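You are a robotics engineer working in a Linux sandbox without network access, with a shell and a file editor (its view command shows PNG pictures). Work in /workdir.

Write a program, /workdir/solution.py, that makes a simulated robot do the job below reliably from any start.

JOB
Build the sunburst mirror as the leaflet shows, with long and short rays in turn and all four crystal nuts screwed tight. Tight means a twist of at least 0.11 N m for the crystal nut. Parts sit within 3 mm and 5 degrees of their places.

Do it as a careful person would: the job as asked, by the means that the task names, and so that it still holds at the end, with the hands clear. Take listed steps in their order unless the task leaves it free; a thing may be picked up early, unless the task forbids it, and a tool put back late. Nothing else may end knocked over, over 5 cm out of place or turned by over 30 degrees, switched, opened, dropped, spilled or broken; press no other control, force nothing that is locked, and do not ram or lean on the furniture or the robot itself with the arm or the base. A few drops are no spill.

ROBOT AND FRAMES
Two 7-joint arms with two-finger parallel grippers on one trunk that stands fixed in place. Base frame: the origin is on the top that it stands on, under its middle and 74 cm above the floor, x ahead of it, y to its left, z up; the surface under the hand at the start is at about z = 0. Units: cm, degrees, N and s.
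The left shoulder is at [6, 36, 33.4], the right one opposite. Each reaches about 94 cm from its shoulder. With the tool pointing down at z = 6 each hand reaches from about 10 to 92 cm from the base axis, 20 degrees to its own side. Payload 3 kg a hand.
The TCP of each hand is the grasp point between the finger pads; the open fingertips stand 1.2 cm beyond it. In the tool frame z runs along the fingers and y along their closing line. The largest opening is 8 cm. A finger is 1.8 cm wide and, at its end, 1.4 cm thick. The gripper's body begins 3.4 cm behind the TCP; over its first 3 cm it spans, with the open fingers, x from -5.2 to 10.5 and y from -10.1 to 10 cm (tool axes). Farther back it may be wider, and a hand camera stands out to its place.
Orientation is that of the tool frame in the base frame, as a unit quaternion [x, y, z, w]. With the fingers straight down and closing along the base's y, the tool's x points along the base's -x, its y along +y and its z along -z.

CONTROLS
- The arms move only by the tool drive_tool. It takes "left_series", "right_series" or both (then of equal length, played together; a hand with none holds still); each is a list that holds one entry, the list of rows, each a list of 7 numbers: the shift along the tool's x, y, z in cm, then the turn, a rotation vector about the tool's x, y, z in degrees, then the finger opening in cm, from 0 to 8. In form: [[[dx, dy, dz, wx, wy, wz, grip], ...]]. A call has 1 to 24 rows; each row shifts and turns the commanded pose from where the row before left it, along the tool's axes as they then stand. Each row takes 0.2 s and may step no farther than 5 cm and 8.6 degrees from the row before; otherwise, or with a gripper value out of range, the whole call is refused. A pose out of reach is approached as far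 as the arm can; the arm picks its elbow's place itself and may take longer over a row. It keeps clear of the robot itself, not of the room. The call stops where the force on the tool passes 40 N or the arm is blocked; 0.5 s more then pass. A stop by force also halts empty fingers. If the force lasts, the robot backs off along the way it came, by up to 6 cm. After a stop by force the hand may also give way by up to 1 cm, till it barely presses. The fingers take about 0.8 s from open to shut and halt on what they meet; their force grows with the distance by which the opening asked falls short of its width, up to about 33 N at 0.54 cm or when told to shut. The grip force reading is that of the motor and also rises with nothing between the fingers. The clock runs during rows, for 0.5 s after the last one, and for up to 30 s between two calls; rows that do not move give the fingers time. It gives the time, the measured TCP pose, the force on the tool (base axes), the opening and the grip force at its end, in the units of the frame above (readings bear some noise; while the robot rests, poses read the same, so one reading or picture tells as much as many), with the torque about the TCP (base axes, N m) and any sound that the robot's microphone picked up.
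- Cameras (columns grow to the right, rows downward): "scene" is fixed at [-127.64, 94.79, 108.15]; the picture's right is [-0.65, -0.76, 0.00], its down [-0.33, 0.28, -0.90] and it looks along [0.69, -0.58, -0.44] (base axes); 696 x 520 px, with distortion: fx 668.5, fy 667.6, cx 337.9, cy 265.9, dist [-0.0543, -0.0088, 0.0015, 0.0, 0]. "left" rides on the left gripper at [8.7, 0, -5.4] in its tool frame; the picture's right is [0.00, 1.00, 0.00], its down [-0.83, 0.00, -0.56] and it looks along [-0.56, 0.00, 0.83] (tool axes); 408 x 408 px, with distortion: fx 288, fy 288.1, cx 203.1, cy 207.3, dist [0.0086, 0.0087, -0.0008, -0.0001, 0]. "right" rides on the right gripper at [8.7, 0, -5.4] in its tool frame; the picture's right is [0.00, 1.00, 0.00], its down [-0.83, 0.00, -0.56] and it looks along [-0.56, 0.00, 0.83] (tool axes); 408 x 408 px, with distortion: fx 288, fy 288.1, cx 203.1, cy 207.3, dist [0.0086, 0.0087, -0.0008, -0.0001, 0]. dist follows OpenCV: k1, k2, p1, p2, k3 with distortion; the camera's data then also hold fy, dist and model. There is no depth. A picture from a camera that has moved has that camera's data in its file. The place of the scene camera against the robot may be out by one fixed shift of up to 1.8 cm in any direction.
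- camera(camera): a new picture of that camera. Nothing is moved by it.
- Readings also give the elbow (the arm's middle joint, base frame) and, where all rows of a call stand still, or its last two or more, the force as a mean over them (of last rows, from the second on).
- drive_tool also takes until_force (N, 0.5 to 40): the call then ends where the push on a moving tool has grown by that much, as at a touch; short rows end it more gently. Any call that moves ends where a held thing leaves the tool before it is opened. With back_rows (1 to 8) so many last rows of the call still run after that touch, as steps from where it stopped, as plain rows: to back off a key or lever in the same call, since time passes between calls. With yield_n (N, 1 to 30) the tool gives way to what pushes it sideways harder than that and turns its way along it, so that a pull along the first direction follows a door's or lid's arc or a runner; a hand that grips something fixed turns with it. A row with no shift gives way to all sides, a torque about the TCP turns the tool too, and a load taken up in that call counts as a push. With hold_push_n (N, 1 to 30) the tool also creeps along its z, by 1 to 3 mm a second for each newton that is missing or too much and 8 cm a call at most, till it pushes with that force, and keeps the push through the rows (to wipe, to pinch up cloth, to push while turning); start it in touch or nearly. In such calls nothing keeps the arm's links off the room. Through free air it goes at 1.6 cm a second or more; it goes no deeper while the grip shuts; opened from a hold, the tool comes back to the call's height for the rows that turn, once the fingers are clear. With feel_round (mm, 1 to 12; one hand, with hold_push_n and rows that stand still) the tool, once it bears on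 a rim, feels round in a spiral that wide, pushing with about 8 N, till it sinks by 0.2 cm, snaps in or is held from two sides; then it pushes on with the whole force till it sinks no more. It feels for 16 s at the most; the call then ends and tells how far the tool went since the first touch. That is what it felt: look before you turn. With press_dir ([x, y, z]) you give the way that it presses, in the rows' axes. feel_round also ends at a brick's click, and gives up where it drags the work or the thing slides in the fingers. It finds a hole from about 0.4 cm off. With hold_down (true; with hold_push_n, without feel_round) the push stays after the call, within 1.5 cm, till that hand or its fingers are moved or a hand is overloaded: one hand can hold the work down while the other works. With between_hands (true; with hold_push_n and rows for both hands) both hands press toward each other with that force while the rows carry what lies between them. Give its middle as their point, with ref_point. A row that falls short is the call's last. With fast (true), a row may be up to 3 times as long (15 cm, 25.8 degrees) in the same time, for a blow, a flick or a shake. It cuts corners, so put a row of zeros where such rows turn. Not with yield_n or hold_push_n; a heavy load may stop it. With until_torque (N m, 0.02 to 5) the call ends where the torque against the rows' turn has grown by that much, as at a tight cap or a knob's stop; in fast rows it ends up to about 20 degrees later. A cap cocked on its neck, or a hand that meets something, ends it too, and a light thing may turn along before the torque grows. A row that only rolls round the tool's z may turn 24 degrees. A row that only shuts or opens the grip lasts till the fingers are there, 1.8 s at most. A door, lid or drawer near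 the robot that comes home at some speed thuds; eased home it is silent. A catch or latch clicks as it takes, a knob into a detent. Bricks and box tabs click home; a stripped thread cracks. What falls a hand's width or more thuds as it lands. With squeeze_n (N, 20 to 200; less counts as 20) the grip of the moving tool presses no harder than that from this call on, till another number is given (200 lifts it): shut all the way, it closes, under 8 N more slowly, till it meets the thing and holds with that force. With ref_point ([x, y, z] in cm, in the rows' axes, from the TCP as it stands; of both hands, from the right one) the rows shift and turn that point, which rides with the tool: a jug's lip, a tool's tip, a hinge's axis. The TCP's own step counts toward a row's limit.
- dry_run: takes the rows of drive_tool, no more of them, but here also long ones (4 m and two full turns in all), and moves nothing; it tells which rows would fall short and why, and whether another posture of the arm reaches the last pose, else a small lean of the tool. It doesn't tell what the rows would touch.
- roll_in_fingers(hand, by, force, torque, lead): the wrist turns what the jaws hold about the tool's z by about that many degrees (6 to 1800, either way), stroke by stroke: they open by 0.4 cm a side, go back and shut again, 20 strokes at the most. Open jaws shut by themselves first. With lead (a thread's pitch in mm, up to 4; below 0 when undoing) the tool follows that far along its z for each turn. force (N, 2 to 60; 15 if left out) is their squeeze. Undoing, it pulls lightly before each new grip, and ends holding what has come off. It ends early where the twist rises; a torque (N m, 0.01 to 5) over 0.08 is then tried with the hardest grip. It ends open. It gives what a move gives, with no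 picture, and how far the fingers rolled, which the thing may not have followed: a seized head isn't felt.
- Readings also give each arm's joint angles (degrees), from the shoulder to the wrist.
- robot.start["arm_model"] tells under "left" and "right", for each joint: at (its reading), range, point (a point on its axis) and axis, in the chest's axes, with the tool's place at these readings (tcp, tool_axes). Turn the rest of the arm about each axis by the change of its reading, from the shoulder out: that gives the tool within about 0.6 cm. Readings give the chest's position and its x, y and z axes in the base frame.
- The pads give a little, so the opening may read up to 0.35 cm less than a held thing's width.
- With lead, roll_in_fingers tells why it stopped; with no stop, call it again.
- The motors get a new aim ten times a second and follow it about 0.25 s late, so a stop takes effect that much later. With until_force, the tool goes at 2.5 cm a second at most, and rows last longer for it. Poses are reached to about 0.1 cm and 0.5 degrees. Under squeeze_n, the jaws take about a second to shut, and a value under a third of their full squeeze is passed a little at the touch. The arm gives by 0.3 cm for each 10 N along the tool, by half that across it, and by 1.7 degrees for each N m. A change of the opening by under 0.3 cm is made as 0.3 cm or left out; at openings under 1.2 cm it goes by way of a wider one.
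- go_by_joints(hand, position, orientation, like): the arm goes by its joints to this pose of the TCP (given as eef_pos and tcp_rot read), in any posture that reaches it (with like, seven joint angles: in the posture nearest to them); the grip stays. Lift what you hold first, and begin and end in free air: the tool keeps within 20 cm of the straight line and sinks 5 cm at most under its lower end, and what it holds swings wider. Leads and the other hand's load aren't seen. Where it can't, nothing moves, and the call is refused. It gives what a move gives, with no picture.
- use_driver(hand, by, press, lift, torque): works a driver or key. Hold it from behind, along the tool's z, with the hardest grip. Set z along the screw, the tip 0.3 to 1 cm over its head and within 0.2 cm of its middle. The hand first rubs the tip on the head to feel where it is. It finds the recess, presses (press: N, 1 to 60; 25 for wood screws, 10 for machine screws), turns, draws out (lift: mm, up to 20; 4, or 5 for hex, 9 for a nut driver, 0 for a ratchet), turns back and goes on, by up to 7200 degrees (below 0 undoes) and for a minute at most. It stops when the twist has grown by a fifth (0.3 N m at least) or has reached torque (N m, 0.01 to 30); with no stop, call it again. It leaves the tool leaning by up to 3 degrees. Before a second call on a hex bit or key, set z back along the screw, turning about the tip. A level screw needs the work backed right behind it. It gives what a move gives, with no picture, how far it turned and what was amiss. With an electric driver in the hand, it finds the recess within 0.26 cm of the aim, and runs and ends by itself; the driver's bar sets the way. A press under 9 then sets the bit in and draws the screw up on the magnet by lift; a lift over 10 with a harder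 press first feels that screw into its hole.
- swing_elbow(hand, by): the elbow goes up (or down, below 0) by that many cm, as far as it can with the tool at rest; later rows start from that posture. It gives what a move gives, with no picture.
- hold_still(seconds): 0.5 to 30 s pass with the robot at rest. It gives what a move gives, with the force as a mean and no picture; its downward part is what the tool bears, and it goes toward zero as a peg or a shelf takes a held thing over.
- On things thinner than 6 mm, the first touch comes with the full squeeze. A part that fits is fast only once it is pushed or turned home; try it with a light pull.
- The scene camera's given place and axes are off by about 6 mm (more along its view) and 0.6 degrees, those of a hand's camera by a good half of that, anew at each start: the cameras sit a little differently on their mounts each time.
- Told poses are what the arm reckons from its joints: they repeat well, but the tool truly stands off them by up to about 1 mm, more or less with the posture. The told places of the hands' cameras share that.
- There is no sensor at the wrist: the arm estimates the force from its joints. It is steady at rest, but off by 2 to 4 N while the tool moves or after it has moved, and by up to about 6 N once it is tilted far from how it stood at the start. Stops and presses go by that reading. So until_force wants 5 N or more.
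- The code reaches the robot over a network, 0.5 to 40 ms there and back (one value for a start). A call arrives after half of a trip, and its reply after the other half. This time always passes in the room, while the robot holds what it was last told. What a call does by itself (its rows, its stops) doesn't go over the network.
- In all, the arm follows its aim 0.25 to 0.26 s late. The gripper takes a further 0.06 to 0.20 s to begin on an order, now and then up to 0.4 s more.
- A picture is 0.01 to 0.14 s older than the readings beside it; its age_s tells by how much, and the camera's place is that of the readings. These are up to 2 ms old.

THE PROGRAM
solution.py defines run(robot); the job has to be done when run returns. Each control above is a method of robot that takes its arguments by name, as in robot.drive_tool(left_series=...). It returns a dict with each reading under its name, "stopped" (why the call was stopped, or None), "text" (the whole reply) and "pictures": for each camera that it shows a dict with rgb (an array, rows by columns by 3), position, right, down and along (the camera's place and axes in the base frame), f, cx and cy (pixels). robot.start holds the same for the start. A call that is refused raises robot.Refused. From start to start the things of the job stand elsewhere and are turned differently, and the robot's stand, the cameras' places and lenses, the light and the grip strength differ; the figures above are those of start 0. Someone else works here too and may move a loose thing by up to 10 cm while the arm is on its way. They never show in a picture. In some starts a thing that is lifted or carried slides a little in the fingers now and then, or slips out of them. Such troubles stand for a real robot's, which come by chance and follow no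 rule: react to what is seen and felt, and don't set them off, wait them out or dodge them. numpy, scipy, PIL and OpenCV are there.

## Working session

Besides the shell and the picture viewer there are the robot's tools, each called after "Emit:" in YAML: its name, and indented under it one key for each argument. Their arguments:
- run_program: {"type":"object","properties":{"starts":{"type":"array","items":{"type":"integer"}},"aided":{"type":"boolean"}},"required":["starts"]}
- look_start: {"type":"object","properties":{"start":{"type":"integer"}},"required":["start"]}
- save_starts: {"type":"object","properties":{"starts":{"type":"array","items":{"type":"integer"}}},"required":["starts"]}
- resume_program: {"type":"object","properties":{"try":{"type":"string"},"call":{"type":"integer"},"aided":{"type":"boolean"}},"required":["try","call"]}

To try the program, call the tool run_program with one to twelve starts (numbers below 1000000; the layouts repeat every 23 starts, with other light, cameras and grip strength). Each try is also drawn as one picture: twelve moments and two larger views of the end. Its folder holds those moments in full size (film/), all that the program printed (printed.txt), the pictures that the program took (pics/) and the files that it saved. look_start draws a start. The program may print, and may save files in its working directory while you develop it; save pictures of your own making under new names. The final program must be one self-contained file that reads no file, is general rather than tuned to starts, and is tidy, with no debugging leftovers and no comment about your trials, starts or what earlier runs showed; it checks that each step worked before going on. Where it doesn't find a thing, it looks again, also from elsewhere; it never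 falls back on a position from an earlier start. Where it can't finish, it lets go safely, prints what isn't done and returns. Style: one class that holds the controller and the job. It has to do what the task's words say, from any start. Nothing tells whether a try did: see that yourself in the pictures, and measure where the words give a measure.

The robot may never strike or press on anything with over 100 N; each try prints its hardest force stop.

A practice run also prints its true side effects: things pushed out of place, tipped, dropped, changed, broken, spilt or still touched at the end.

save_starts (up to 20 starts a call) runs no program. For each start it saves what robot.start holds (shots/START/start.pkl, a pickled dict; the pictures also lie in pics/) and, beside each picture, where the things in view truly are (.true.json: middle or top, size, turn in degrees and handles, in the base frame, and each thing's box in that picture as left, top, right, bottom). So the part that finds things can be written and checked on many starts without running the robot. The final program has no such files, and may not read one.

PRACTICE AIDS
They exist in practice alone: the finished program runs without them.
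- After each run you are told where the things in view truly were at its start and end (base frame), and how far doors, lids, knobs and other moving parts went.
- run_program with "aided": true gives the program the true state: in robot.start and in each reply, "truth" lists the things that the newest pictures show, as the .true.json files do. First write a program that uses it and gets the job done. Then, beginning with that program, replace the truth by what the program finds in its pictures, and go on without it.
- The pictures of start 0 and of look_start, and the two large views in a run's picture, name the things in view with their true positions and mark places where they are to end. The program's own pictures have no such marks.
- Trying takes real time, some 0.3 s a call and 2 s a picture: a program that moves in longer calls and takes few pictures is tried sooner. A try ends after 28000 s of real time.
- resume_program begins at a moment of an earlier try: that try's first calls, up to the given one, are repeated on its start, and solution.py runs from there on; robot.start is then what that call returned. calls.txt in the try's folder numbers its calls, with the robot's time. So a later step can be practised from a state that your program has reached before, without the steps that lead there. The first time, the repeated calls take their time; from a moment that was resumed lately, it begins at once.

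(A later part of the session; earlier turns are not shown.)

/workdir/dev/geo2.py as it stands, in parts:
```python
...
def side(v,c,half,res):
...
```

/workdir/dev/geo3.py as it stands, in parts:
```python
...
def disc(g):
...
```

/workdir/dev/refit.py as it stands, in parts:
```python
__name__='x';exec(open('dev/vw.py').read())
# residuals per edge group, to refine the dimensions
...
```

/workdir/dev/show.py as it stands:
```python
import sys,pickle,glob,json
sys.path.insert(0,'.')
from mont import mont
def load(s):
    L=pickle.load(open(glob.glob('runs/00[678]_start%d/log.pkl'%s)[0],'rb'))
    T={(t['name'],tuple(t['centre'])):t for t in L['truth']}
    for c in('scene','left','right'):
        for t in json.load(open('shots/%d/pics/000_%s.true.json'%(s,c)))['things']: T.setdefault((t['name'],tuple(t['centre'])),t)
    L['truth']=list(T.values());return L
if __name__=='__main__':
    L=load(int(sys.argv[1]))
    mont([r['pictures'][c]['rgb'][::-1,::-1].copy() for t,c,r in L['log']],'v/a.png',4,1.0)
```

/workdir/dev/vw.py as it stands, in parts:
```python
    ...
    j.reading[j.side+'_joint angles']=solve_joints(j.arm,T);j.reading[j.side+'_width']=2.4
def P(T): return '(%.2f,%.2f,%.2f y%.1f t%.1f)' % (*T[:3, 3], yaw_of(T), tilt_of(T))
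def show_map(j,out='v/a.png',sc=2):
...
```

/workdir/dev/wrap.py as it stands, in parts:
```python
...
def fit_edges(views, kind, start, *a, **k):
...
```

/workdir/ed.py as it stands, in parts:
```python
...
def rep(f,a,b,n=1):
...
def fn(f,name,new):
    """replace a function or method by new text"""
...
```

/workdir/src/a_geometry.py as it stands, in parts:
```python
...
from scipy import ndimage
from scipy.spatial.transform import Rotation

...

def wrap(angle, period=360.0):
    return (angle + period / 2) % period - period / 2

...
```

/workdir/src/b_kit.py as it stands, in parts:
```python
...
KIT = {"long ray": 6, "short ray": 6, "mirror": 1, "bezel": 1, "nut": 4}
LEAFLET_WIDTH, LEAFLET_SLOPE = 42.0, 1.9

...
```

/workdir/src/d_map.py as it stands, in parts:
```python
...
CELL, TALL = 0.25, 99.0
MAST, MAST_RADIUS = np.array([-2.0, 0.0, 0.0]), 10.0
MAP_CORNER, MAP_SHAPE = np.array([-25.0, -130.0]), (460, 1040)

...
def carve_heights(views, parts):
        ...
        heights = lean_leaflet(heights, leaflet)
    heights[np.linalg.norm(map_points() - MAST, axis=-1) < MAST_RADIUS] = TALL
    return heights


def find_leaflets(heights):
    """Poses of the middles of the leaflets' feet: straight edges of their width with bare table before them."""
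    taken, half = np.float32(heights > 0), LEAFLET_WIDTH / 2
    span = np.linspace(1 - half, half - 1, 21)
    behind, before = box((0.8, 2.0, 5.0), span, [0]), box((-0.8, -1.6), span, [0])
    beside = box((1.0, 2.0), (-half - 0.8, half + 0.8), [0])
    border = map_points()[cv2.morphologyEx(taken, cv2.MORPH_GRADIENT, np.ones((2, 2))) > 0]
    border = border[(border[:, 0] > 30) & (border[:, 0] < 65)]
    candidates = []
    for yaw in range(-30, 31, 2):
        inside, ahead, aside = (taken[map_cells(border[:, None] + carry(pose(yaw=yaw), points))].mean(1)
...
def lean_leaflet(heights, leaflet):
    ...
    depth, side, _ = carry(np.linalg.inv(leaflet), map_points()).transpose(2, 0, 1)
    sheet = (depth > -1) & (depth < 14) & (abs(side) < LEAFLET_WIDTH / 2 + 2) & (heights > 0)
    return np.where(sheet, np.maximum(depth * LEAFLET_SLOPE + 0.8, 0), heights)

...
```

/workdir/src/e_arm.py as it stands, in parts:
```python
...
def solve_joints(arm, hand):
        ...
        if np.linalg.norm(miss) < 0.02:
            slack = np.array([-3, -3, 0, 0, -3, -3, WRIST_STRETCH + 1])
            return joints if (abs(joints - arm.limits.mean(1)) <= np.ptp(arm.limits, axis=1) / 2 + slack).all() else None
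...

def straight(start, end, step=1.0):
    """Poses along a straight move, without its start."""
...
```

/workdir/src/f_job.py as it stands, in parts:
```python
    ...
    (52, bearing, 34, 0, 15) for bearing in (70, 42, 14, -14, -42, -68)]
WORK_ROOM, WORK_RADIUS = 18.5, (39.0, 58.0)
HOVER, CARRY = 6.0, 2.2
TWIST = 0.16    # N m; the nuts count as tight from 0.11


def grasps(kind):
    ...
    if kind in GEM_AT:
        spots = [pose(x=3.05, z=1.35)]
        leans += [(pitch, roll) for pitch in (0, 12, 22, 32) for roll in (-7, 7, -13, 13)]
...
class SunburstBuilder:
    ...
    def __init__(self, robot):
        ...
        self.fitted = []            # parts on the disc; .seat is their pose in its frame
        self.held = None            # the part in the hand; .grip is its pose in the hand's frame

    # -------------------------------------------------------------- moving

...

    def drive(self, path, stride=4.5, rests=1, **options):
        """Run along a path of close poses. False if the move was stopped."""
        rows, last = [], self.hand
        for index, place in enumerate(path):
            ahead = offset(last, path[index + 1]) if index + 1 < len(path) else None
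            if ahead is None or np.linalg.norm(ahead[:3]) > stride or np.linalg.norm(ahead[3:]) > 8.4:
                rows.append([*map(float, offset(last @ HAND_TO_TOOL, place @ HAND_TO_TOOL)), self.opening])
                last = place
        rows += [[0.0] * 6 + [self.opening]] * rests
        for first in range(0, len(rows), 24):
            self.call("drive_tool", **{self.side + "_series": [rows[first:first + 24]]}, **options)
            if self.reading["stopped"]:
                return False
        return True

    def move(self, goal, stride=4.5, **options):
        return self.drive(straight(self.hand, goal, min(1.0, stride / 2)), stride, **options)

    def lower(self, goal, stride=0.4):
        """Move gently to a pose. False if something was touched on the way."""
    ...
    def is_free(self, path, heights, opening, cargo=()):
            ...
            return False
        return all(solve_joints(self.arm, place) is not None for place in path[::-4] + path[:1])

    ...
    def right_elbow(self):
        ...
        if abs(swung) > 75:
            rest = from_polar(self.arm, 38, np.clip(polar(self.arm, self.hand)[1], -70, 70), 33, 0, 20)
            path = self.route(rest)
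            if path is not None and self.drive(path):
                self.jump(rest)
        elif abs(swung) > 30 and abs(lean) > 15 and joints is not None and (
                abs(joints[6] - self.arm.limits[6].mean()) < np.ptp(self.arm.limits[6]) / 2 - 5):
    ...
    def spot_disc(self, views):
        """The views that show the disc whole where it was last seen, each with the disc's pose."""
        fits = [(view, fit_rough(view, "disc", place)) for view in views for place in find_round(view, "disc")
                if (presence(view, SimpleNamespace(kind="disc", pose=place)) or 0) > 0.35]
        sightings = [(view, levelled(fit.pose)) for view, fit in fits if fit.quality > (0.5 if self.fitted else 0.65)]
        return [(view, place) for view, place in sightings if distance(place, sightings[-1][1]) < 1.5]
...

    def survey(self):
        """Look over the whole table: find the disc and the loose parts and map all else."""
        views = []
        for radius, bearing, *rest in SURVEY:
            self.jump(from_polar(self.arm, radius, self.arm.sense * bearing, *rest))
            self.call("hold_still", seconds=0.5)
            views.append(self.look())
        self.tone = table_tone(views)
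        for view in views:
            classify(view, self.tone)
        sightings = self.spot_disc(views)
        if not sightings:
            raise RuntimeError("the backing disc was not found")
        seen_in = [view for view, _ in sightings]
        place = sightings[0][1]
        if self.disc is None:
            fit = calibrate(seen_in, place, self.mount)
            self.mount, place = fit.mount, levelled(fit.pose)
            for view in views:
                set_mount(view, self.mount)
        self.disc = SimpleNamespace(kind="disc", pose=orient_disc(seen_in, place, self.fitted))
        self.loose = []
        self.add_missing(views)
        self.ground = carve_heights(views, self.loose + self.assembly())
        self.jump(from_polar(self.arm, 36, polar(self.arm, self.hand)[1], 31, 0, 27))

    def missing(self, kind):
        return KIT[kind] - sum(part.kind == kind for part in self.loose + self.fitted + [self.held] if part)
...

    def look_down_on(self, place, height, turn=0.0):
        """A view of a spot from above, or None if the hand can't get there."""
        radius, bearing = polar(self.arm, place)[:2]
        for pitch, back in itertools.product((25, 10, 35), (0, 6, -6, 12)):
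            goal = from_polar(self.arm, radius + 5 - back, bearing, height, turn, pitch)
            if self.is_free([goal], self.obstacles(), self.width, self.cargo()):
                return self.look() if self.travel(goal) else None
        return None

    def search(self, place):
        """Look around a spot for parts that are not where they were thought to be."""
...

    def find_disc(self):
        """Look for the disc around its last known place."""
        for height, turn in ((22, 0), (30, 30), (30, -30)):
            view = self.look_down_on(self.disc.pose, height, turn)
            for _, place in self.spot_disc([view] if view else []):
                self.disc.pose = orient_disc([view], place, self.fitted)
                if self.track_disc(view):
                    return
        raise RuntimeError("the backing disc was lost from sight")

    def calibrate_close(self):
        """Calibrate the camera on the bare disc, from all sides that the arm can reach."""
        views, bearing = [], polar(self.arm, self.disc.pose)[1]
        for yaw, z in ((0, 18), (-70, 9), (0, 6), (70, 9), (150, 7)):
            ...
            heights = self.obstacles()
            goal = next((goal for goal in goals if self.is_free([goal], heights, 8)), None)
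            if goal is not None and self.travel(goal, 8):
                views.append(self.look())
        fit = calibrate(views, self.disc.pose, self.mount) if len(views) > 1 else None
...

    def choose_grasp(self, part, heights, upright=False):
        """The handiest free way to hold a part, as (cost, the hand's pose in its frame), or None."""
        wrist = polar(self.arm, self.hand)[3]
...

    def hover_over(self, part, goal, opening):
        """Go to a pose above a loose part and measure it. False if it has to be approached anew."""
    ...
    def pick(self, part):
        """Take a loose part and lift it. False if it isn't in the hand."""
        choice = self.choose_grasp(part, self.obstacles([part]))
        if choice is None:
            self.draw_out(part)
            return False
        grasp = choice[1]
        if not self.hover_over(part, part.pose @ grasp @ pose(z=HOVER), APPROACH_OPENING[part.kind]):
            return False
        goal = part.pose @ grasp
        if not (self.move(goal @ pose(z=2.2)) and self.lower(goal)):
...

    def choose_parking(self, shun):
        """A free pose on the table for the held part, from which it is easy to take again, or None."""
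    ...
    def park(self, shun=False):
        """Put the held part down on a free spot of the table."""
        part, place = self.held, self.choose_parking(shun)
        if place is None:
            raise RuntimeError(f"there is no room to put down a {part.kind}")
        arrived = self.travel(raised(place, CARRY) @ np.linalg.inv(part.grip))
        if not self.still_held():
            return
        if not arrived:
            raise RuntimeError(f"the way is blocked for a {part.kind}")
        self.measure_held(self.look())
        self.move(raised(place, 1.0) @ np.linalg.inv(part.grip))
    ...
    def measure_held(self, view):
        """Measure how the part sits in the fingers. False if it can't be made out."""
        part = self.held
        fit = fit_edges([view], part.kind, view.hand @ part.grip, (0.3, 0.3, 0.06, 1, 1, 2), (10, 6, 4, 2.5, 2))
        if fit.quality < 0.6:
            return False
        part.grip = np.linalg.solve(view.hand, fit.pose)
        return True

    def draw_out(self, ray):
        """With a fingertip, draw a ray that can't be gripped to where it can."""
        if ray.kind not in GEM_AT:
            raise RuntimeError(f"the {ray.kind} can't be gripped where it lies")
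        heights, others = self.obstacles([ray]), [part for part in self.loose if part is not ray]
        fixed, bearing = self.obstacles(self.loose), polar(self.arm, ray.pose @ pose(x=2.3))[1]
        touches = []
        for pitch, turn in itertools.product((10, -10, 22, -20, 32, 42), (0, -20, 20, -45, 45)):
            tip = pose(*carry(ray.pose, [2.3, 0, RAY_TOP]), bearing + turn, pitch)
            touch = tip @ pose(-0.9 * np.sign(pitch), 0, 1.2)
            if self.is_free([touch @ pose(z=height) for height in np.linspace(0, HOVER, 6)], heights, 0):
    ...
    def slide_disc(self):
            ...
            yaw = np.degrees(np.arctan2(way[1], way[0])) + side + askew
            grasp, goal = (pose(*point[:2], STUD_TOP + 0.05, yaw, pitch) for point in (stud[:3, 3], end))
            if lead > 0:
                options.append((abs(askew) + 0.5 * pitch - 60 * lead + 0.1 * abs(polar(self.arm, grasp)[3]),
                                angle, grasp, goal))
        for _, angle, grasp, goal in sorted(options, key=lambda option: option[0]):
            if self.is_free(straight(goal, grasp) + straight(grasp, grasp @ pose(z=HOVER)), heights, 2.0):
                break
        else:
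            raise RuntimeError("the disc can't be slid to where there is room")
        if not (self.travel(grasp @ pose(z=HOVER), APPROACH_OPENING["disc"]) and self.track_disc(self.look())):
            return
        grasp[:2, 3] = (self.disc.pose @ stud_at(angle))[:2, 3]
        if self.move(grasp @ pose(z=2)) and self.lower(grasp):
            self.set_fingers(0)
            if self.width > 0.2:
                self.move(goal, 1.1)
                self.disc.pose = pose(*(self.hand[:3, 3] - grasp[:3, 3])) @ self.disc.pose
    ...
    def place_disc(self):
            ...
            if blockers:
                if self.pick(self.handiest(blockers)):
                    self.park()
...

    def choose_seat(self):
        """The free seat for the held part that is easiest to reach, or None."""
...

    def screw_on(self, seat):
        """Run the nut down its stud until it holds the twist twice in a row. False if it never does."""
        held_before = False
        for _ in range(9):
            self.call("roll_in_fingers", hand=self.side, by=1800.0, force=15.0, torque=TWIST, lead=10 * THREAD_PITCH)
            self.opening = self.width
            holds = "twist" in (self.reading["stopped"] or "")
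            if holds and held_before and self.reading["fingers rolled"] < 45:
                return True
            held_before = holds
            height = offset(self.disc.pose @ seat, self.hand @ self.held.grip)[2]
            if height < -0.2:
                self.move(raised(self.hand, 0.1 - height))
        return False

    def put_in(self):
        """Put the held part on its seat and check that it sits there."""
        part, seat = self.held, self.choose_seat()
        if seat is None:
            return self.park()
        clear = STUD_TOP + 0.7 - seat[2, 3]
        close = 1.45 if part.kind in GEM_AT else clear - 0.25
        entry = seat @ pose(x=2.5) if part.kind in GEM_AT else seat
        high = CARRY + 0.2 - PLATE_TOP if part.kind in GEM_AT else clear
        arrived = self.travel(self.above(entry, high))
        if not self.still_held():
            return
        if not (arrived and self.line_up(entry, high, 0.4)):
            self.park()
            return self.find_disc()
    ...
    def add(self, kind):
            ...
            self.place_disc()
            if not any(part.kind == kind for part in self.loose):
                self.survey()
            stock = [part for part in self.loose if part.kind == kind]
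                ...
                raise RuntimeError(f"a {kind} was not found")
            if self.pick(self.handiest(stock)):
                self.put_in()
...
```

```bash
cd /workdir && cp -r src /tmp/src_014 && cat > /tmp/e.py <<'E'
import sys;sys.path.insert(0,'.')
from ed import *
rep('e','slack = np.array([-3, -3, 0, 0, -3, -3, WRIST_STRETCH + 1])','slack = np.array([-3, -3, 0, -4, -3, -3, WRIST_STRETCH + 1])')
rep('d','MAST, MAST_RADIUS = np.array([-2.0, 0.0, 0.0]), 10.0\n','')
rep('d','''    heights[np.linalg.norm(map_points() - MAST, axis=-1) < MAST_RADIUS] = TALL
    return heights
''','''    return heights


def with_robot(heights, own_base, other_base):
    """Draw in the robot's mast, which looks like the table, and the bases of its arms."""
    x, y, _ = map_points().transpose(2, 0, 1)
    own, other = (np.hypot(x - base[0, 3], y - base[1, 3]) for base in (own_base, other_base))
    heights = np.where((own < 11) & (x > own_base[0, 3] - 2), np.minimum(heights, 2), heights)
    heights[own < 8.25] = 14
    heights[np.hypot(np.maximum(x, 0), y) < 5.5] = 10
    heights[(own < 6) | (other < 11.5) | (np.hypot(np.maximum(x + 2, 0), y) < 3)] = TALL
    return heights
''')
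fn('c','orient_disc','''
def orient_bare_disc(views, place):
    """Of the twelve turns that fit the disc's slots, the one that also fits its studs."""
    turns = [place @ pose(yaw=angle) for angle in range(0, 360, 30)]
    return max(turns, key=lambda turned: sum(stud_feet(view, turned) for view in views))


def stud_feet(view, place):
    """How little of the wedges' brass shows where the studs should stand."""
    feet = carry(place, ring(STUD_CIRCLE, WEDGE_TOP + 0.2, 4, phase=STUD_ANGLES[0]))
    return np.median(sample(view.tones[..., 0], project(view, feet)))


def orient_disc(view, place, fitted):
    """Sharpen a rough pose of the disc. Its rays give the turn; of equal turns, the least is taken."""
    rays = [part for part in fitted if part.kind in GEM_AT]
    if not rays:
        return orient_bare_disc([view], levelled(fit_rough(view, "disc", place).pose))
    middle = [carry(place, prism(((WALL_OUTER + 0.5, 0), (WALL_OUTER + 0.5, STUD_TOP))))]
    place = fit_edges([view], "disc", place, (1, 1, 0.01, 0.01, 0.01, 0.01), (8, 5, 3), middle).pose
    scores = {}
    for angle in range(-180, 180):
        turned = place @ pose(yaw=angle)
        gems = [share(colour_at(view, GEM_COLOUR[ray.kind],
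                                carry(turned @ ray.seat, ring(0.65, 0.8, 8, x=GEM_AT[ray.kind])))) for ray in rays]
        scores[angle] = np.mean(gems) - abs(angle) / 600 + (stud_feet(view, turned) if rays == fitted else 0)
    return levelled(place @ pose(yaw=max(scores, key=scores.get)))
'''.replace('rays == fitted','len(rays) == len(fitted)'))
rep('f','spots = [pose(x=3.05, z=1.35)]','spots = [pose(x=3.05, z=1.5)]')
rep('f','''        self.held = None            # the part in the hand; .grip is its pose in the hand's frame
''','''        self.held = None            # the part in the hand; .grip is its pose in the hand's frame
        self.missed = []            # poses that the arm set out for in vain
''')
fn('f','drive','''
    def drive(self, path, stride=4.5, rests=1, **options):
        """Run along a path of close poses. False if the move was stopped or fell far short."""
        stops = [self.hand]
        for place, ahead in zip(path, path[1:] + [None]):
            if ahead is None or not is_near(stops[-1], ahead, stride, 8.4):
                stops.append(place)
        stops += stops[-1:] * rests
        for first in range(0, len(stops) - 1, 24):
            self.call("drive_tool", **self.series(stops[first:first + 25]), **options)
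            if self.reading["stopped"] or not is_near(self.hand, stops[first:first + 25][-1], 2.5, 8):
                return False
        return True

    def series(self, stops):
        """The rows that lead the working hand from pose to pose, as an argument of the controls."""
        tools = [place @ HAND_TO_TOOL for place in stops]
        return {self.side + "_series": [[[*map(float, offset(*step)), self.opening] for step in zip(tools, tools[1:])]]}
''')
rep('a','''def wrap(''','''def is_near(one, other, length, angle):
    step = offset(one, other)
    return np.linalg.norm(step[:3]) <= length and np.linalg.norm(step[3:]) <= angle


def wrap(''')
rep('f','for place in path[::-4] + path[:1])','for place in path[::-2] + path[:1])')
fn('f','route','''
    def reaches(self, path):
        """Whether the robot's own check of its joints and its body lets the arm follow a path."""
        stops = [self.hand] + path[::-(len(path) // 20 + 1)][::-1]
        return "short" not in self.robot.dry_run(**self.series(stops))["text"]

    def ways(self, goal):
        """Paths to a pose: the lowest and shortest first, then some by way of random stops."""
        start, end = polar(self.arm, self.hand), polar(self.arm, goal)
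        wrist = -self.arm.sense * self.reading[self.side + "_joint angles"][6]
        start[3] = wrist + wrap(start[3] - wrist)
        hanging = -(self.cargo() @ self.hand[2, :3]).min() if self.held else 1.8
        bands = [(0, 99), (34, 99), (34, 44)] + [(radius, radius) for radius in (36, 44, 52, 60, 68)]
        for z, (near, far) in itertools.product((0, 4.2, 6.5, 9, 14, 22), bands):
            vias = [np.r_[np.clip(stop[0], near, far), stop[1], max(stop[2], z + hanging), stop[3:]]
                    for stop in (start, end)]
            lifts = [np.r_[stop[:2], via[2:]] for stop, via in zip((start, end), vias)] if z < 9 else vias
            yield swing(self.arm, [start, lifts[0], *vias, lifts[1], end]) or [goal]
        dice = np.random.default_rng(len(self.missed))
        for top in np.linspace(8, 32, 250):
            lifts = [stop + [0, 0, dice.uniform(0, 5), 0, 0, 0] for stop in (start, end)]
            vias = [np.r_[dice.uniform(32, 60), stop[1] + dice.normal(0, 15), hanging + dice.uniform(4.2, top),
                          stop[3] * dice.uniform() + dice.normal(0, 40), stop[4:] * dice.uniform()]
                    for stop in (start, end)]
            yield swing(self.arm, [start, lifts[0], *vias, lifts[1], end])

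    def route(self, goal, *onward):
        """A free way to a pose from which the arm can go on straight to further poses, or None."""
        heights, cargo = self.obstacles(), self.cargo()
        free = (path for path in self.ways(goal) if self.is_free(path[2:] or path, heights, self.width, cargo))
        rest = [place for step in zip((goal, *onward), onward) for place in straight(*step)]
        return next((path for path in itertools.islice(free, 3) if self.reaches(path + rest)), None)

    def follow(self, path):
        """Drive along a route. If the arm doesn't get to its end, it backs off."""
        behind, goal = [self.hand] + path, path[-1]
        if self.drive(path) and (is_near(self.hand, goal, 0.4, 2) or self.move(goal)):
            return True
        self.missed.append(goal)
        reached = np.argmin([np.linalg.norm(offset(self.hand, place) * [3, 3, 3, 1, 1, 1]) for place in behind])
        self.drive(behind[max(0, reached - 8):reached + 1][::-1])
        return False
''')
fn('f','travel','''
    def approach(self, options, opening=None):
        """Go to the first goal that can be reached, and return its label; None if there is none.

        Each option is a label, a goal in free air and the poses that the hand is to take after it.
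        """
        if opening is not None:
            self.opening = float(opening)
        self.right_elbow()
        untried = (option for option in options if not any(is_near(option[1], goal, 1, 5) for goal in self.missed))
        for label, *poses in itertools.islice(untried, 10):
            path = self.route(*poses)
            if path is not None and self.follow(path):
                return label
        return None

    def rise(self):
        """Lift the hand high above the table. False if there is no way."""
        bearing = np.clip(polar(self.arm, self.hand)[1], -70, 70)
        paths = (self.route(from_polar(self.arm, radius, bearing * part, 33, 0, 20))
                 for part, radius in itertools.product((1, 0.5, 0), (38, 45)))
        return any(path is not None and self.follow(path) for path in paths)
''')
rep('f','''            rest = from_polar(self.arm, 38, np.clip(polar(self.arm, self.hand)[1], -70, 70), 33, 0, 20)
            path = self.route(rest)
            if path is not None and self.drive(path):
                self.jump(rest)
''','''            if self.rise():
                self.jump(self.hand)
''')
rep('f','if fit.quality > (0.5 if self.fitted else 0.65)]','if fit.quality > 0.65]')
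rep('f','"""The views that show the disc whole where','"""The views that show the bare disc whole where')
fn('f','survey','''
    def survey(self):
        """Look over the whole table: find the loose parts and map all else. The first time, find the disc too."""
        views = []
        for radius, bearing, *rest in SURVEY:
            self.jump(from_polar(self.arm, radius, self.arm.sense * bearing, *rest))
            self.call("hold_still", seconds=0.5)
            views.append(self.look())
        self.tone = table_tone(views)
        for view in views:
            classify(view, self.tone)
        if self.disc is None:
            sightings = self.spot_disc(views)
            if not sightings:
                raise RuntimeError("the backing disc was not found")
            seen_in = [view for view, _ in sightings]
            fit = calibrate(seen_in, sightings[0][1], self.mount)
            self.mount = fit.mount
            for view in views:
                set_mount(view, self.mount)
            self.disc = SimpleNamespace(kind="disc", pose=orient_bare_disc(seen_in, levelled(fit.pose)))
        self.loose = []
        self.add_missing(views)
        other = next(arm for arm in self.arms.values() if arm is not self.arm)
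        self.ground = with_robot(carve_heights(views, self.loose + self.assembly()), self.arm.base, other.base)
        self.jump(from_polar(self.arm, 36, polar(self.arm, self.hand)[1], 31, 0, 27))
''')
fn('f','look_down_on','''
    def look_down_on(self, place, height, turn=0.0):
        """A view of a spot from above, or None if the hand can't get there."""
        radius, bearing = polar(self.arm, place)[:2]
        heights = self.obstacles()
        goals = (from_polar(self.arm, radius + beyond, bearing, height, turn, pitch)
                 for beyond, pitch in itertools.product((5, -1, 11, -7, 17), (25, 10, 35)))
        options = ((True, goal) for goal in goals if self.is_free([goal], heights, self.width, self.cargo()))
        return self.look() if self.approach(options) else None
''')
fn('f','find_disc','''
    def find_disc(self):
        """Look for the disc around its last known place."""
        known = self.disc.pose
        for height, turn in ((22, 0), (30, 30), (30, -30), (38, 0)):
            view = self.look_down_on(known, height, turn)
            for place in find_round(view, "disc") if view else []:
                self.disc.pose = orient_disc(view, pose(*place[:2, 3], 0, yaw_of(known)), self.fitted)
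                if self.track_disc(view):
                    return
                self.disc.pose = known
        raise RuntimeError("the backing disc was lost from sight")
''')
rep('f','''            goal = next((goal for goal in goals if self.is_free([goal], heights, 8)), None)
            if goal is not None and self.travel(goal, 8):
''','''            if self.approach(((True, goal) for goal in goals if self.is_free([goal], heights, 8)), 8):
''')
fn('f','choose_grasp','''
    def free_grasps(self, part, heights):
        """Ways to hold a part that nothing hinders, the handiest first, as (cost, the hand's pose in its frame)."""
        wrist = polar(self.arm, self.hand)[3]
        options = [(cost + 0.05 * abs(polar(self.arm, part.pose @ grasp)[3] - wrist / 3), grasp)
                   for cost, grasp in grasps(part.kind)]
        for cost, grasp in sorted(options, key=lambda option: option[0]):
            path = [part.pose @ grasp @ pose(z=height) for height in np.linspace(0, HOVER, 6)]
            if self.is_free(path, heights, APPROACH_OPENING[part.kind]):
                yield cost, grasp

    def grasp_cost(self, kind, place, heights):
        return next(self.free_grasps(SimpleNamespace(kind=kind, pose=place), heights), (NO_GRASP,))[0]
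''')
fn('f','hover_over','''
    def recognise(self, part):
        """Measure the loose part below the hand. False if it has moved and has to be approached anew."""
        before, view = part.pose, self.look()
        if not self.track(view, part):
            self.relocate(part)
            return False
        return is_near(before, part.pose, 1.5, 25)

    def relocate(self, part):
        self.loose = [other for other in self.loose if other is not part]
        self.search(part.pose)
''')
rep('f','''        choice = self.choose_grasp(part, self.obstacles([part]))
        if choice is None:
            self.draw_out(part)
            return False
        grasp = choice[1]
        if not self.hover_over(part, part.pose @ grasp @ pose(z=HOVER), APPROACH_OPENING[part.kind]):
            return False
''','''        options = ((grasp, part.pose @ grasp @ pose(z=HOVER), part.pose @ grasp)
                   for _, grasp in self.free_grasps(part, self.obstacles([part])))
        grasp = self.approach(options, APPROACH_OPENING[part.kind])
        if grasp is None:
            self.free_up(part)
        if grasp is None or not self.recognise(part):
            return False
''')
rep('f','HOVER, CARRY = 6.0, 2.2\n','HOVER, CARRY = 6.0, 2.2\nNO_GRASP = 200.0    # the cost of a part that can\'t be gripped\n')
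fn('f','choose_parking','''
    def parking_places(self, shun):
        """Free poses on the table for the held part from which it is easy to take again, the nearest first."""
        part, heights, here = self.held, self.obstacles(), self.hand
        room, roomy = room_around((heights > 0) | self.keep_out() | shun), grown(heights, 0.75)
        beneath = levelled(np.linalg.inv(levelled(np.linalg.inv(part.grip))))
        options = []
        for radius, bearing, turn in itertools.product(range(34, 70, 2), range(-100, 101, 2), range(-50, 51, 25)):
            hand = from_polar(self.arm, radius, bearing, 0, turn)
            options.append((distance(hand, here) + 0.5 * distance(hand, self.spot) + 0.05 * abs(turn), hand))
        offered = []
        for _, hand in sorted(options, key=lambda option: option[0]):
            place = hand @ beneath
            goal = place @ np.linalg.inv(part.grip)
            if (room[map_cells(carry(place, underside(part.kind)))].min() > 2.0
                    and all(distance(place, other) > 4 for other in offered)
                    and self.is_free([goal, raised(goal, HOVER)], roomy, APPROACH_OPENING[part.kind])
                    and self.grasp_cost(part.kind, place, roomy) < 10):
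                offered.append(place)
                yield place
''')
rep('f','''        part, place = self.held, self.choose_parking(shun)
        if place is None:
            raise RuntimeError(f"there is no room to put down a {part.kind}")
        arrived = self.travel(raised(place, CARRY) @ np.linalg.inv(part.grip))
        if not self.still_held():
            return
        if not arrived:
            raise RuntimeError(f"the way is blocked for a {part.kind}")
''','''        part = self.held
        place = self.approach((place, *(raised(place, height) @ np.linalg.inv(part.grip) for height in (CARRY, 0, 9)))
                              for place in self.parking_places(shun))
        if not self.still_held():
            return
        if place is None:
            raise RuntimeError(f"there is no room to put down a {part.kind}")
''')
fn('f','draw_out','''
    def free_up(self, part):
        """Do something about a part that can't be gripped: move a neighbour away, or draw the part out."""
        neighbours = [other for other in self.loose if other is not part and gap_between(part, other) < 3]
        if self.grasp_cost(part.kind, part.pose, self.obstacles([part] + neighbours)) < NO_GRASP <= self.effort(part):
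            self.clear_away(neighbours, carry(part.pose, underside(part.kind)))
        elif not (part.kind in GEM_AT and self.draw_out(part)):
            raise RuntimeError(f"a {part.kind} lies where it can't be reached")

    def clear_away(self, parts, points):
        """Move one of some parts away from some points."""
        zone = np.zeros(MAP_SHAPE)
        zone[map_cells(points)] = 1
        part = min(parts, key=self.effort)
        if self.effort(part) >= NO_GRASP:
            if not (part.kind in GEM_AT and self.draw_out(part)):
                raise RuntimeError(f"a {part.kind} lies where it can't be reached")
        elif self.pick(part):
            self.park(grown(zone, 3) > 0)

    def fingertip_touches(self, ray):
        """Poses of the shut hand that press a fingertip on a ray, the most upright first."""
        heights, touches = self.obstacles([ray]), []
        for pitch, x, turn in itertools.product((10, -10, 22, -20, 32, 42, 50), (2.3, 3.6, 0.9, -0.6),
                                                (0, -20, 20, -40, 40, -65, 65)):
            spot = ray.pose @ pose(x, 0, RAY_TOP)
            tip = pose(*spot[:3, 3], polar(self.arm, spot)[1] + turn, pitch)
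            touch = tip @ pose(-0.9 * np.sign(pitch), 0, 1.2)
            if self.is_free([touch @ pose(z=height) for height in np.linspace(0, HOVER, 6)], heights, 0):
                touches.append((abs(pitch) + 8 * abs(x - 2.3) + 0.15 * abs(turn), touch))
        return [touch for _, touch in sorted(touches, key=lambda option: option[0])]

    def drags(self, ray):
        """Shifts that bring a ray to where it is easy to grip, the best first, as (shift, swept points, blockers)."""
        fixed, options = self.obstacles(self.loose), []
        others = [(part, carry(part.pose, underside(part.kind))) for part in self.loose if part is not ray]
        for angle, length in itertools.product(range(0, 360, 15), range(4, 29, 3)):
            shift = carry(pose(yaw=angle), [length, 0, 0])
            swept = np.vstack([carry(ray.pose, underside(ray.kind)) + shift * done / length
                               for done in np.arange(2, length + 0.1, 0.5)])
            if not fixed[map_cells(swept)].any():
                blockers = [part for part, points in others if KDTree(points).query(swept)[0].min() < 1.0]
                options.append((length + 20 * len(blockers), pose(*shift), swept, blockers))
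        for _, shift, swept, blockers in sorted(options, key=lambda option: option[0]):
            if self.grasp_cost(ray.kind, shift @ ray.pose, grown(self.obstacles([ray] + blockers), 0.75)) < 28:
                yield shift, swept, blockers

    def draw_out(self, ray):
        """With a fingertip, draw a ray toward where it can be gripped, or clear its way. False if there is none."""
        touches = self.fingertip_touches(ray)
        for shift, swept, blockers in itertools.islice(self.drags(ray), 12 if touches else 0):
            heights = self.obstacles([ray] + blockers)
            fitting = [touch for touch in touches if self.is_free(straight(touch, shift @ touch), heights, 0)]
            if fitting and blockers:
                if min(map(self.effort, blockers)) < NO_GRASP:
                    self.clear_away(blockers, swept)
                    return True
                continue
            touch = self.approach(((np.linalg.solve(ray.pose, touch), touch @ pose(z=HOVER), touch, shift @ touch)
                                   for touch in fitting), 0)
            if touch is None:
                continue
            if self.recognise(ray):
                touch = ray.pose @ touch
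                self.move(raised(touch, 0.3), 2.0)
                press = dict(hold_push_n=8.0, press_dir=(-(touch @ HAND_TO_TOOL)[2, :3]).tolist())
                self.drive([self.hand], rests=6, **press)
                self.move(shift @ self.hand, 1.0, **press)
                ray.pose = pose(*(self.hand - touch)[:2, 3]) @ ray.pose
                self.move(self.hand @ pose(z=HOVER))
                self.relocate(ray)
            return True
        return False
''')
rep('a','from scipy.spatial.transform','from scipy.spatial import KDTree\nfrom scipy.spatial.transform')
rep('e','''def straight(''','''def gap_between(one, other):
    """How far apart two parts lie on the table."""
    points = [carry(part.pose, underside(part.kind)) for part in (one, other)]
    return KDTree(points[0]).query(points[1])[0].min()


def straight(''')
fn('f','handiest','''
    def effort(self, part):
        """How awkward it is to fetch a loose part."""
        return self.grasp_cost(part.kind, part.pose, self.obstacles([part])) + 0.2 * distance(part.pose, self.hand)
''')
rep('f','self.pick(self.handiest(blockers))','self.pick(min(blockers, key=self.effort))')
rep('f','self.pick(self.handiest(stock))','self.pick(min(stock, key=self.effort))')
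rep('f','''            if lead > 0:
                options.append((abs(askew) + 0.5 * pitch - 60 * lead + 0.1 * abs(polar(self.arm, grasp)[3]),
                                angle, grasp, goal))
        for _, angle, grasp, goal in sorted(options, key=lambda option: option[0]):
            if self.is_free(straight(goal, grasp) + straight(grasp, grasp @ pose(z=HOVER)), heights, 2.0):
                break
        else:
            raise RuntimeError("the disc can't be slid to where there is room")
        if not (self.travel(grasp @ pose(z=HOVER), APPROACH_OPENING["disc"]) and self.track_disc(self.look())):
            return
        grasp[:2, 3]''','''            if lead > 0:
                options.append((abs(askew) + 0.5 * pitch - 60 * lead + 0.1 * abs(polar(self.arm, grasp)[3]),
                                angle, grasp, goal))
        chosen = self.approach((((angle, grasp, goal), grasp @ pose(z=HOVER), grasp, goal)
                                for _, angle, grasp, goal in sorted(options, key=lambda option: option[0])
                                if self.is_free(straight(goal, grasp) + [grasp @ pose(z=HOVER)], heights, 2.0)),
                               APPROACH_OPENING["disc"])
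        if chosen is None:
            raise RuntimeError("the disc can't be slid to where there is room")
        if not self.track_disc(self.look()):
            return
        angle, grasp, goal = chosen
        grasp[:2, 3]''')
rep('f','self.move(goal, 1.1)','self.move(raised(goal, 0.1), 0.8)')
rep('f','STUD_TOP + 0.05, yaw, pitch)','STUD_TOP + 0.15, yaw, pitch)')
fn('f','choose_seat','''
    def free_seats(self):
        """The free seats for the held part that the hand has room at, the handiest first."""
        part, heights = self.held, self.obstacles(self.assembly())
        wrist, options = polar(self.arm, self.hand)[3], []
        for seat in seats(part.kind):
            goal = self.above(seat, 0)
            if any(other.kind == part.kind and distance(other.seat, seat) < 1 for other in self.fitted):
                continue
            if part.kind == "mirror" and min(distance(goal, self.disc.pose @ stud_at(a)) for a in STUD_ANGLES) < 3.6:
                continue
            if self.is_free([goal, raised(goal, 4)], heights, APPROACH_OPENING[part.kind]):
                options.append((abs(polar(self.arm, goal)[3] - wrist / 2), seat))
        return [seat for _, seat in sorted(options, key=lambda option: option[0])]
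''')
fn('f','screw_on','''
    def screw_on(self, seat):
        """Run the nut down its stud, a turn at a time, until it holds the twist twice in a row."""
        station, held_before = self.above(seat, 0.3), False
        for _ in range(13):
            self.call("roll_in_fingers", hand=self.side, by=360.0, force=15.0, torque=TWIST, lead=10 * THREAD_PITCH)
            self.opening = APPROACH_OPENING["nut"]
            holds = "twist" in (self.reading["stopped"] or "")
            if holds and held_before and self.reading["fingers rolled"] < 45:
                return True
            if self.reading["stopped"] and not holds:
                return False
            held_before = holds
            self.move(pose(*station[:3, 3], yaw_of(self.hand)))
        return False
''')
rep('f','''        part, seat = self.held, self.choose_seat()
        if seat is None:
            return self.park()
        clear = STUD_TOP + 0.7 - seat[2, 3]
        close = 1.45 if part.kind in GEM_AT else clear - 0.25
        entry = seat @ pose(x=2.5) if part.kind in GEM_AT else seat
        high = CARRY + 0.2 - PLATE_TOP if part.kind in GEM_AT else clear
        arrived = self.travel(self.above(entry, high))
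        if not self.still_held():
            return
        if not (arrived and self.line_up(entry, high, 0.4)):
''','''        part = self.held
        if part.kind == "nut" and tilt_of(part.grip) > 4:
            return self.park()
        if part.kind in GEM_AT:
            outside, high, close = pose(x=2.5), CARRY + 0.2 - PLATE_TOP, 1.45
        else:
            outside, high = np.eye(4), STUD_TOP + 0.7 - seats(part.kind)[0][2, 3]
            close = high - 0.25
        seat = self.approach((seat, self.above(seat @ outside, high), self.above(seat, 0), self.above(seat, HOVER))
                             for seat in self.free_seats())
        if not self.still_held():
            return
        if seat is None:
            return self.park()
        entry = seat @ outside
        if not self.line_up(entry, high, 0.4):
''')
rep('f','''            if not any(part.kind == kind for part in self.loose):
                self.survey()''','''            if not any(part.kind == kind for part in self.loose) and self.rise():
                self.survey()''')
E
python /tmp/e.py && grep -n "travel\|choose_grasp\|handiest\|hover_over" src/*.py; cat > dev/sim.py <<'E'
"""kinematic test of the planner on the surveyed maps, with random moves of parts"""
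exec(open('dev/off.py').read())
import traceback,collections
class Fake:
    def __init__(s,st): s.start=st
    def dry_run(s,**k): return dict(text='every row is in reach')
class Sim(SunburstBuilder):
    def sethand(j,T):
        j.reading=dict(j.reading,stopped=None);j.reading[j.side+'_eef_pos']=T[:3,3];j.reading[j.side+'_tcp_rot']=Rotation.from_matrix((T@HAND_TO_TOOL)[:3,:3]).as_quat()
        q=solve_joints(j.arm,T)
        if q is not None: j.reading[j.side+'_joint angles']=q
        else: j.ev['noik']+=1
    def call(j,c,**k):
        if c=='drive_tool':
            T=j.hand@HAND_TO_TOOL
            for r in k[j.side+'_series'][0]: T=T@nudge(r[:6])
            j.sethand(T@HAND_TO_TOOL);j.reading[j.side+'_width']=max(j.opening,j.w if j.opening==0 else 0)
            if j.held: j.top=max(j.top,j.hand[2,3])
    def look(j): return None
    def track(j,v,p): return True
    def track_disc(j,v): return True
    def measure_held(j,v): return True
    def is_seated(j,*a): return True
    def screw_on(j,s): return True
    def find_disc(j): assert j.look_down_on(j.disc.pose,22) is None
    def relocate(j,p): j.ev['drag']+=1
    def pick(j,p):
        if j.rng.uniform()<j.pm and not hasattr(p,'moved'):
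            p.moved=1;H=j.obstacles([p])
            for _ in range(50):
                T=pose(*carry(pose(yaw=j.rng.uniform(0,360)),[j.rng.uniform(4,10),0,0]))@p.pose
                if not grown(H,.5)[map_cells(carry(T,underside(p.kind)))].any(): p.pose=T;j.ev['moved']+=1;break
        j.w=HELD_WIDTH[p.kind];j.last=p;return super().pick(p)
    def park(j,*a): j.ev['park']+=1;return super().park(*a)
    def clear_away(j,*a): j.ev['clear']+=1;return super().clear_away(*a)
    def slide_disc(j): j.w=.45;j.ev['slide']+=1;super().slide_disc();j.disc.pose=pose(*j.spot[:2,3],0,yaw_of(j.disc.pose))
    def follow(j,path):
        if j.held:
            z=max(p[2,3] for p in path)
            if z>12: j.ev['high']+=1
        return super().follow(path)
def make(s,seed=0,pm=0):
    H,parts,hand=pickle.load(open(f'v/map{s}.pkl','rb'));st=pickle.load(open(f'shots/{s}/start.pkl','rb'))
    j=Sim(Fake(st));j.side=hand;j.ev=collections.Counter();j.rng=np.random.default_rng(seed*100+s);j.pm=pm;j.w=0;j.top=0
    P=map_points();H=H.copy();H[(np.hypot(P[...,0]+2,P[...,1])<10.6)&(P[...,0]>-7)]=0
    j.ground=with_robot(H,j.arm.base,j.arms['left' if hand=='right' else 'right'].base)
    j.disc=[p for p in parts if p.kind=='disc'][0];j.loose=[p for p in parts if p.kind!='disc']
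    j.sethand(from_polar(j.arm,36,0,31,0,27));return j
if __name__=='__main__':
  seed,pm=int(sys.argv[1]),float(sys.argv[2])
  for s in map(int,sys.argv[3:]):
    j=make(s,seed,pm);t=time.time();msg='ok'
    try:
        j.place_disc()
        for k,n in KIT.items():
            for _ in range(n): j.add(k)
    except RuntimeError as e: msg=str(e)+' '+str(polar(j.arm,j.last.pose)[:4].round())+str(j.last.pose[:2,3].round())
    print(s,j.side[0],len(j.fitted),'spot',polar(j.arm,j.disc.pose)[:2].round(),dict(j.ev),'%.0fs'%(time.time()-t),msg,flush=True)
E
export OMP_NUM_THREADS=1 OPENBLAS_NUM_THREADS=1; (timeout 560 python dev/sim.py 0 0 $(seq 0 2 22) > /tmp/s1 2>&1 & timeout 560 python dev/sim.py 0 0 $(seq 1 2 22) > /tmp/s2 2>&1; wait); cat /tmp/s1 /tmp/s2
```

```text
src/f_job.py:376:        """Ways to hold a part that nothing hinders, the handiest first, as (cost, the hand's pose in its frame)."""
src/f_job.py:658:        """The free seats for the held part that the hand has room at, the handiest first."""
0 r 11 spot [40. 54.] {'drag': 3, 'park': 20, 'slide': 1} 61s a short ray would not go in [ 35.  20.   0. -27.][ 39. -24.]
2 r 0 spot [20.  3.] {} 203s a long ray lies where it can't be reached [37. 33.  0. 64.][ 37. -16.]
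4 r 18 spot [53. 40.] {'park': 7, 'slide': 1, 'noik': 1, 'drag': 1} 13s ok
6 r 0 spot [19.  7.] {} 163s a long ray lies where it can't be reached [38. 33.  0. 65.][ 38. -16.]
8 r 18 spot [42. 62.] {'park': 8, 'high': 1, 'slide': 1, 'clear': 1, 'drag': 2} 15s ok
10 r 18 spot [43. 40.] {'park': 7, 'high': 2, 'slide': 1, 'drag': 2} 15s ok
12 r 5 spot [48. 42.] {'park': 20, 'high': 2, 'slide': 1, 'drag': 1} 45s a long ray would not go in [31. 16.  0.  0.][ 36. -27.]
14 r 18 spot [56. 38.] {'park': 4, 'high': 1, 'slide': 1, 'drag': 2} 14s ok
1 r 0 spot [21. 18.] {'clear': 2} 382s a short ray lies where it can't be reached [42. 33.  0. 55.][ 41. -13.]
3 r 18 spot [48. 42.] {'park': 7, 'slide': 1, 'high': 1} 12s ok
```

```bash
cd /workdir && export OMP_NUM_THREADS=1 OPENBLAS_NUM_THREADS=1; cat > /tmp/a.py <<'E'
__name__='x'
exec(open('dev/sim.py').read())
src=open('dev/vw.py').read();exec(src[src.index('def P(T)'):])
ims=[]
for s in (2,6,1,0):
    j=make(s);room=room_around(j.ground>0);j.spot=j.choose_spot(room);im=show_map(j,None);cv2.putText(im,str(s),(5,20),0,.6,(0,0,0),2);ims.append(im)
    print(s,[(p.kind[0],round(j.effort(p))) for p in j.in_the_way()])
mont(ims,'v/a.png',2,1.2)
j=make(2);p=min(j.loose,key=lambda p:distance(p.pose,pose(37,-16)));print(P(p.pose),j.effort(p))
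g=next(j.free_grasps(p,j.obstacles([p])))[1]
t=time.time();print(j.route(p.pose@g@pose(z=6),p.pose@g) is None,time.time()-t)
print(j.is_free([j.hand],j.obstacles(),8),j.width, j.is_free([p.pose@g@pose(z=6)],j.obstacles(),8))
E
python /tmp/a.py
```

```text
2 [('l', 8), ('l', 30), ('l', 7), ('s', 20), ('s', 7), ('b', 11)]
6 [('l', 19), ('l', 39), ('l', 7), ('s', 9), ('s', 7), ('s', 19), ('b', 10)]
1 [('l', 37), ('l', 8), ('s', 19), ('s', 8), ('b', 11)]
0 [('l', 6), ('l', 205), ('l', 29), ('s', 29), ('s', 18), ('b', 8)]
(36.92,-15.95,0.00 y97.4 t0.0) 7.1541532641444805
True 1.285858154296875
False 7.99 True
```

View /workdir/v/a.png

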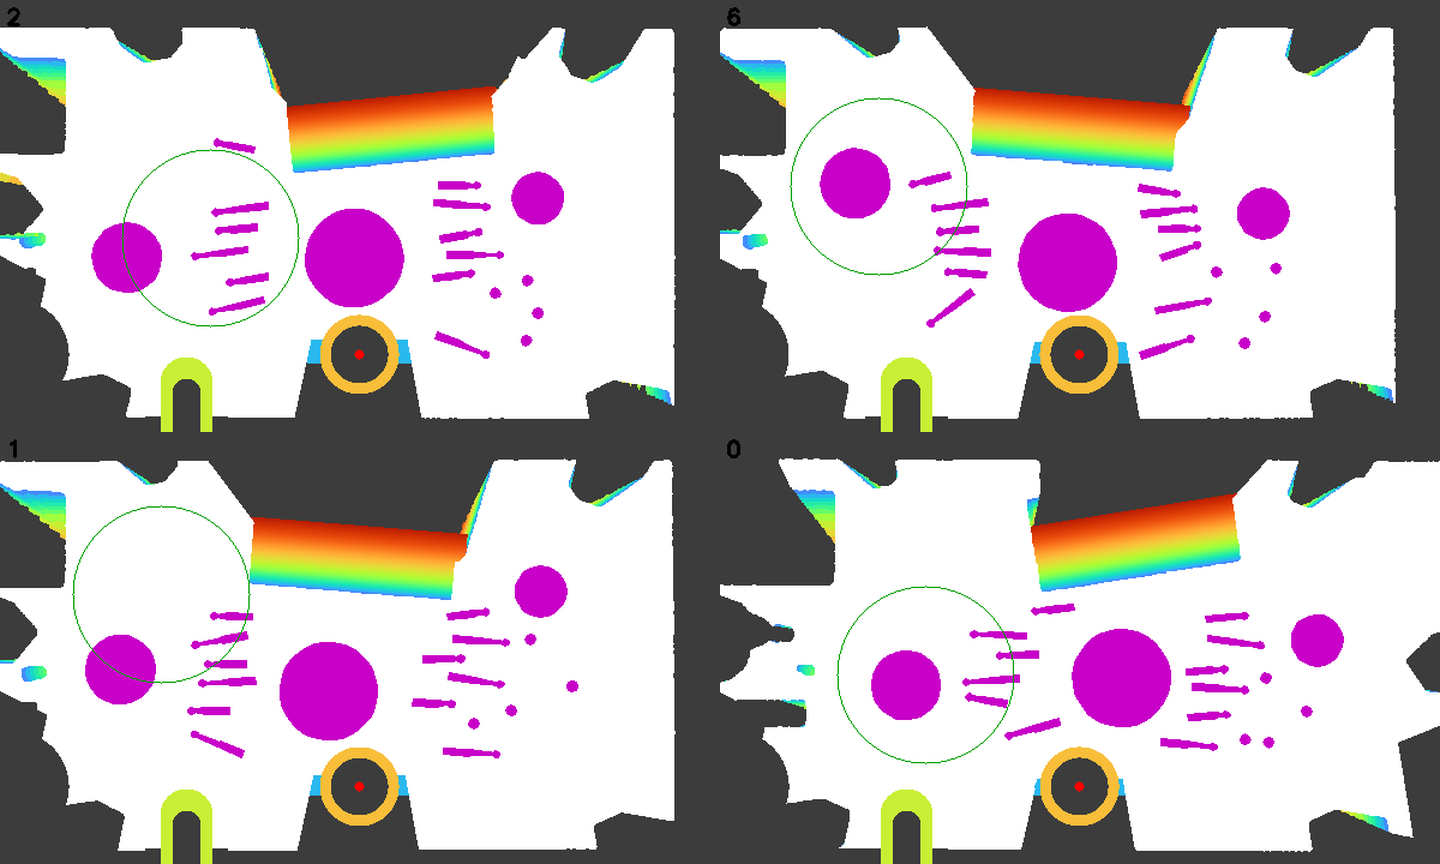

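```bash
cd /workdir && cat > /tmp/e.py <<'E'
import sys;sys.path.insert(0,'.')
from ed import *
rep('d','(depth > -1) & (depth < 14)','(depth > -1) & (depth < 22)')
rep('d','np.maximum(depth * LEAFLET_SLOPE + 0.8, 0)','np.clip(depth * LEAFLET_SLOPE + 0.8, 0, LEAFLET_TOP)')
rep('b','LEAFLET_WIDTH, LEAFLET_SLOPE = 42.0, 1.9','LEAFLET_WIDTH, LEAFLET_SLOPE, LEAFLET_TOP = 42.0, 1.9, 28.0')
rep('f','(39.0, 58.0)','(41.5, 58.0)')
E
python /tmp/e.py; export OMP_NUM_THREADS=1 OPENBLAS_NUM_THREADS=1; cat > /tmp/mk.py <<'E'
# rebuild the offline maps with the present code from the saved survey pictures
__name__='x'
exec(open('dev/vw.py').read())
for s in range(23):
    H,parts,hand=pickle.load(open(f'v/map{s}.pkl','rb'))
    P_=map_points();H=H.copy()
    for leaf in find_leaflets(H): H=lean_leaflet(H,leaf)
    pickle.dump((H,parts,hand),open(f'v/map{s}.pkl','wb'))
E
python /tmp/mk.py; (timeout 500 python dev/sim.py 0 0 $(seq 0 2 22) > /tmp/s1 2>&1 & timeout 500 python dev/sim.py 0 0 $(seq 1 2 22) > /tmp/s2 2>&1; wait); cat /tmp/s1 /tmp/s2
```

```text
0 r 18 spot [42. 56.] {'park': 7, 'drag': 2, 'slide': 1} 17s ok
2 r 18 spot [42. 54.] {'park': 9, 'high': 11, 'slide': 1} 17s ok
4 r 18 spot [54. 42.] {'park': 7, 'high': 2, 'slide': 1, 'noik': 1, 'drag': 1} 16s ok
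6 r 18 spot [48. 68.] {'park': 8, 'high': 11, 'slide': 1, 'noik': 1, 'drag': 2} 22s ok
8 r 18 spot [42. 62.] {'park': 8, 'high': 1, 'slide': 1, 'clear': 1, 'drag': 2} 15s ok
10 r 18 spot [42. 40.] {'park': 7, 'high': 2, 'slide': 1, 'drag': 2} 15s ok
12 r 5 spot [50. 42.] {'park': 19, 'slide': 1, 'drag': 1} 38s a long ray would not go in [ 31.  22.   0. -27.][ 35. -24.]
14 r 18 spot [56. 38.] {'park': 4, 'slide': 1, 'drag': 2} 12s ok
16 l 5 spot [ 42. -60.] {'park': 8, 'high': 4, 'clear': 1, 'drag': 1, 'slide': 1} 16s a long ray lies where it can't be reached [11. 41.  0. 76.][14. 43.]
18 r 18 spot [51. 58.] {'park': 8, 'high': 2, 'drag': 1, 'slide': 1} 14s ok
20 l 18 spot [47. 38.] {'park': 6, 'slide': 1, 'clear': 1, 'drag': 2, 'noik': 1} 15s ok
22 r 18 spot [57. 44.] {'park': 4, 'slide': 1} 9s ok
1 r 18 spot [57. 46.] {'park': 7, 'high': 7, 'slide': 1} 16s ok
3 r 18 spot [48. 42.] {'park': 7, 'slide': 1, 'high': 1} 12s ok
5 r 18 spot [51. 38.] {'park': 6, 'slide': 1, 'drag': 2} 15s ok
7 r 18 spot [50. 52.] {'park': 7, 'high': 1, 'clear': 1, 'drag': 1, 'slide': 1} 14s ok
9 r 18 spot [45. 64.] {'park': 9, 'high': 1, 'slide': 1, 'drag': 1} 16s ok
11 r 18 spot [42. 60.] {'park': 7, 'high': 3, 'slide': 1, 'drag': 2} 18s ok
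13 r 18 spot [47. 44.] {'park': 7, 'slide': 1, 'drag': 2} 13s ok
15 r 18 spot [42. 52.] {'park': 10, 'high': 4, 'slide': 1, 'drag': 3} 19s ok
17 l 5 spot [ 42. -60.] {'park': 9, 'drag': 1, 'slide': 1} 14s a long ray lies where it can't be reached [ 13.  -9.   0. 108.][18. 34.]
19 r 18 spot [48. 68.] {'park': 8, 'slide': 1, 'drag': 1} 13s ok
21 l 16 spot [ 57. -50.] {'park': 6, 'high': 7, 'slide': 1, 'drag': 4} 24s a nut lies where it can't be reached [ 53. -84.   0. 122.][ 11. -16.]
```

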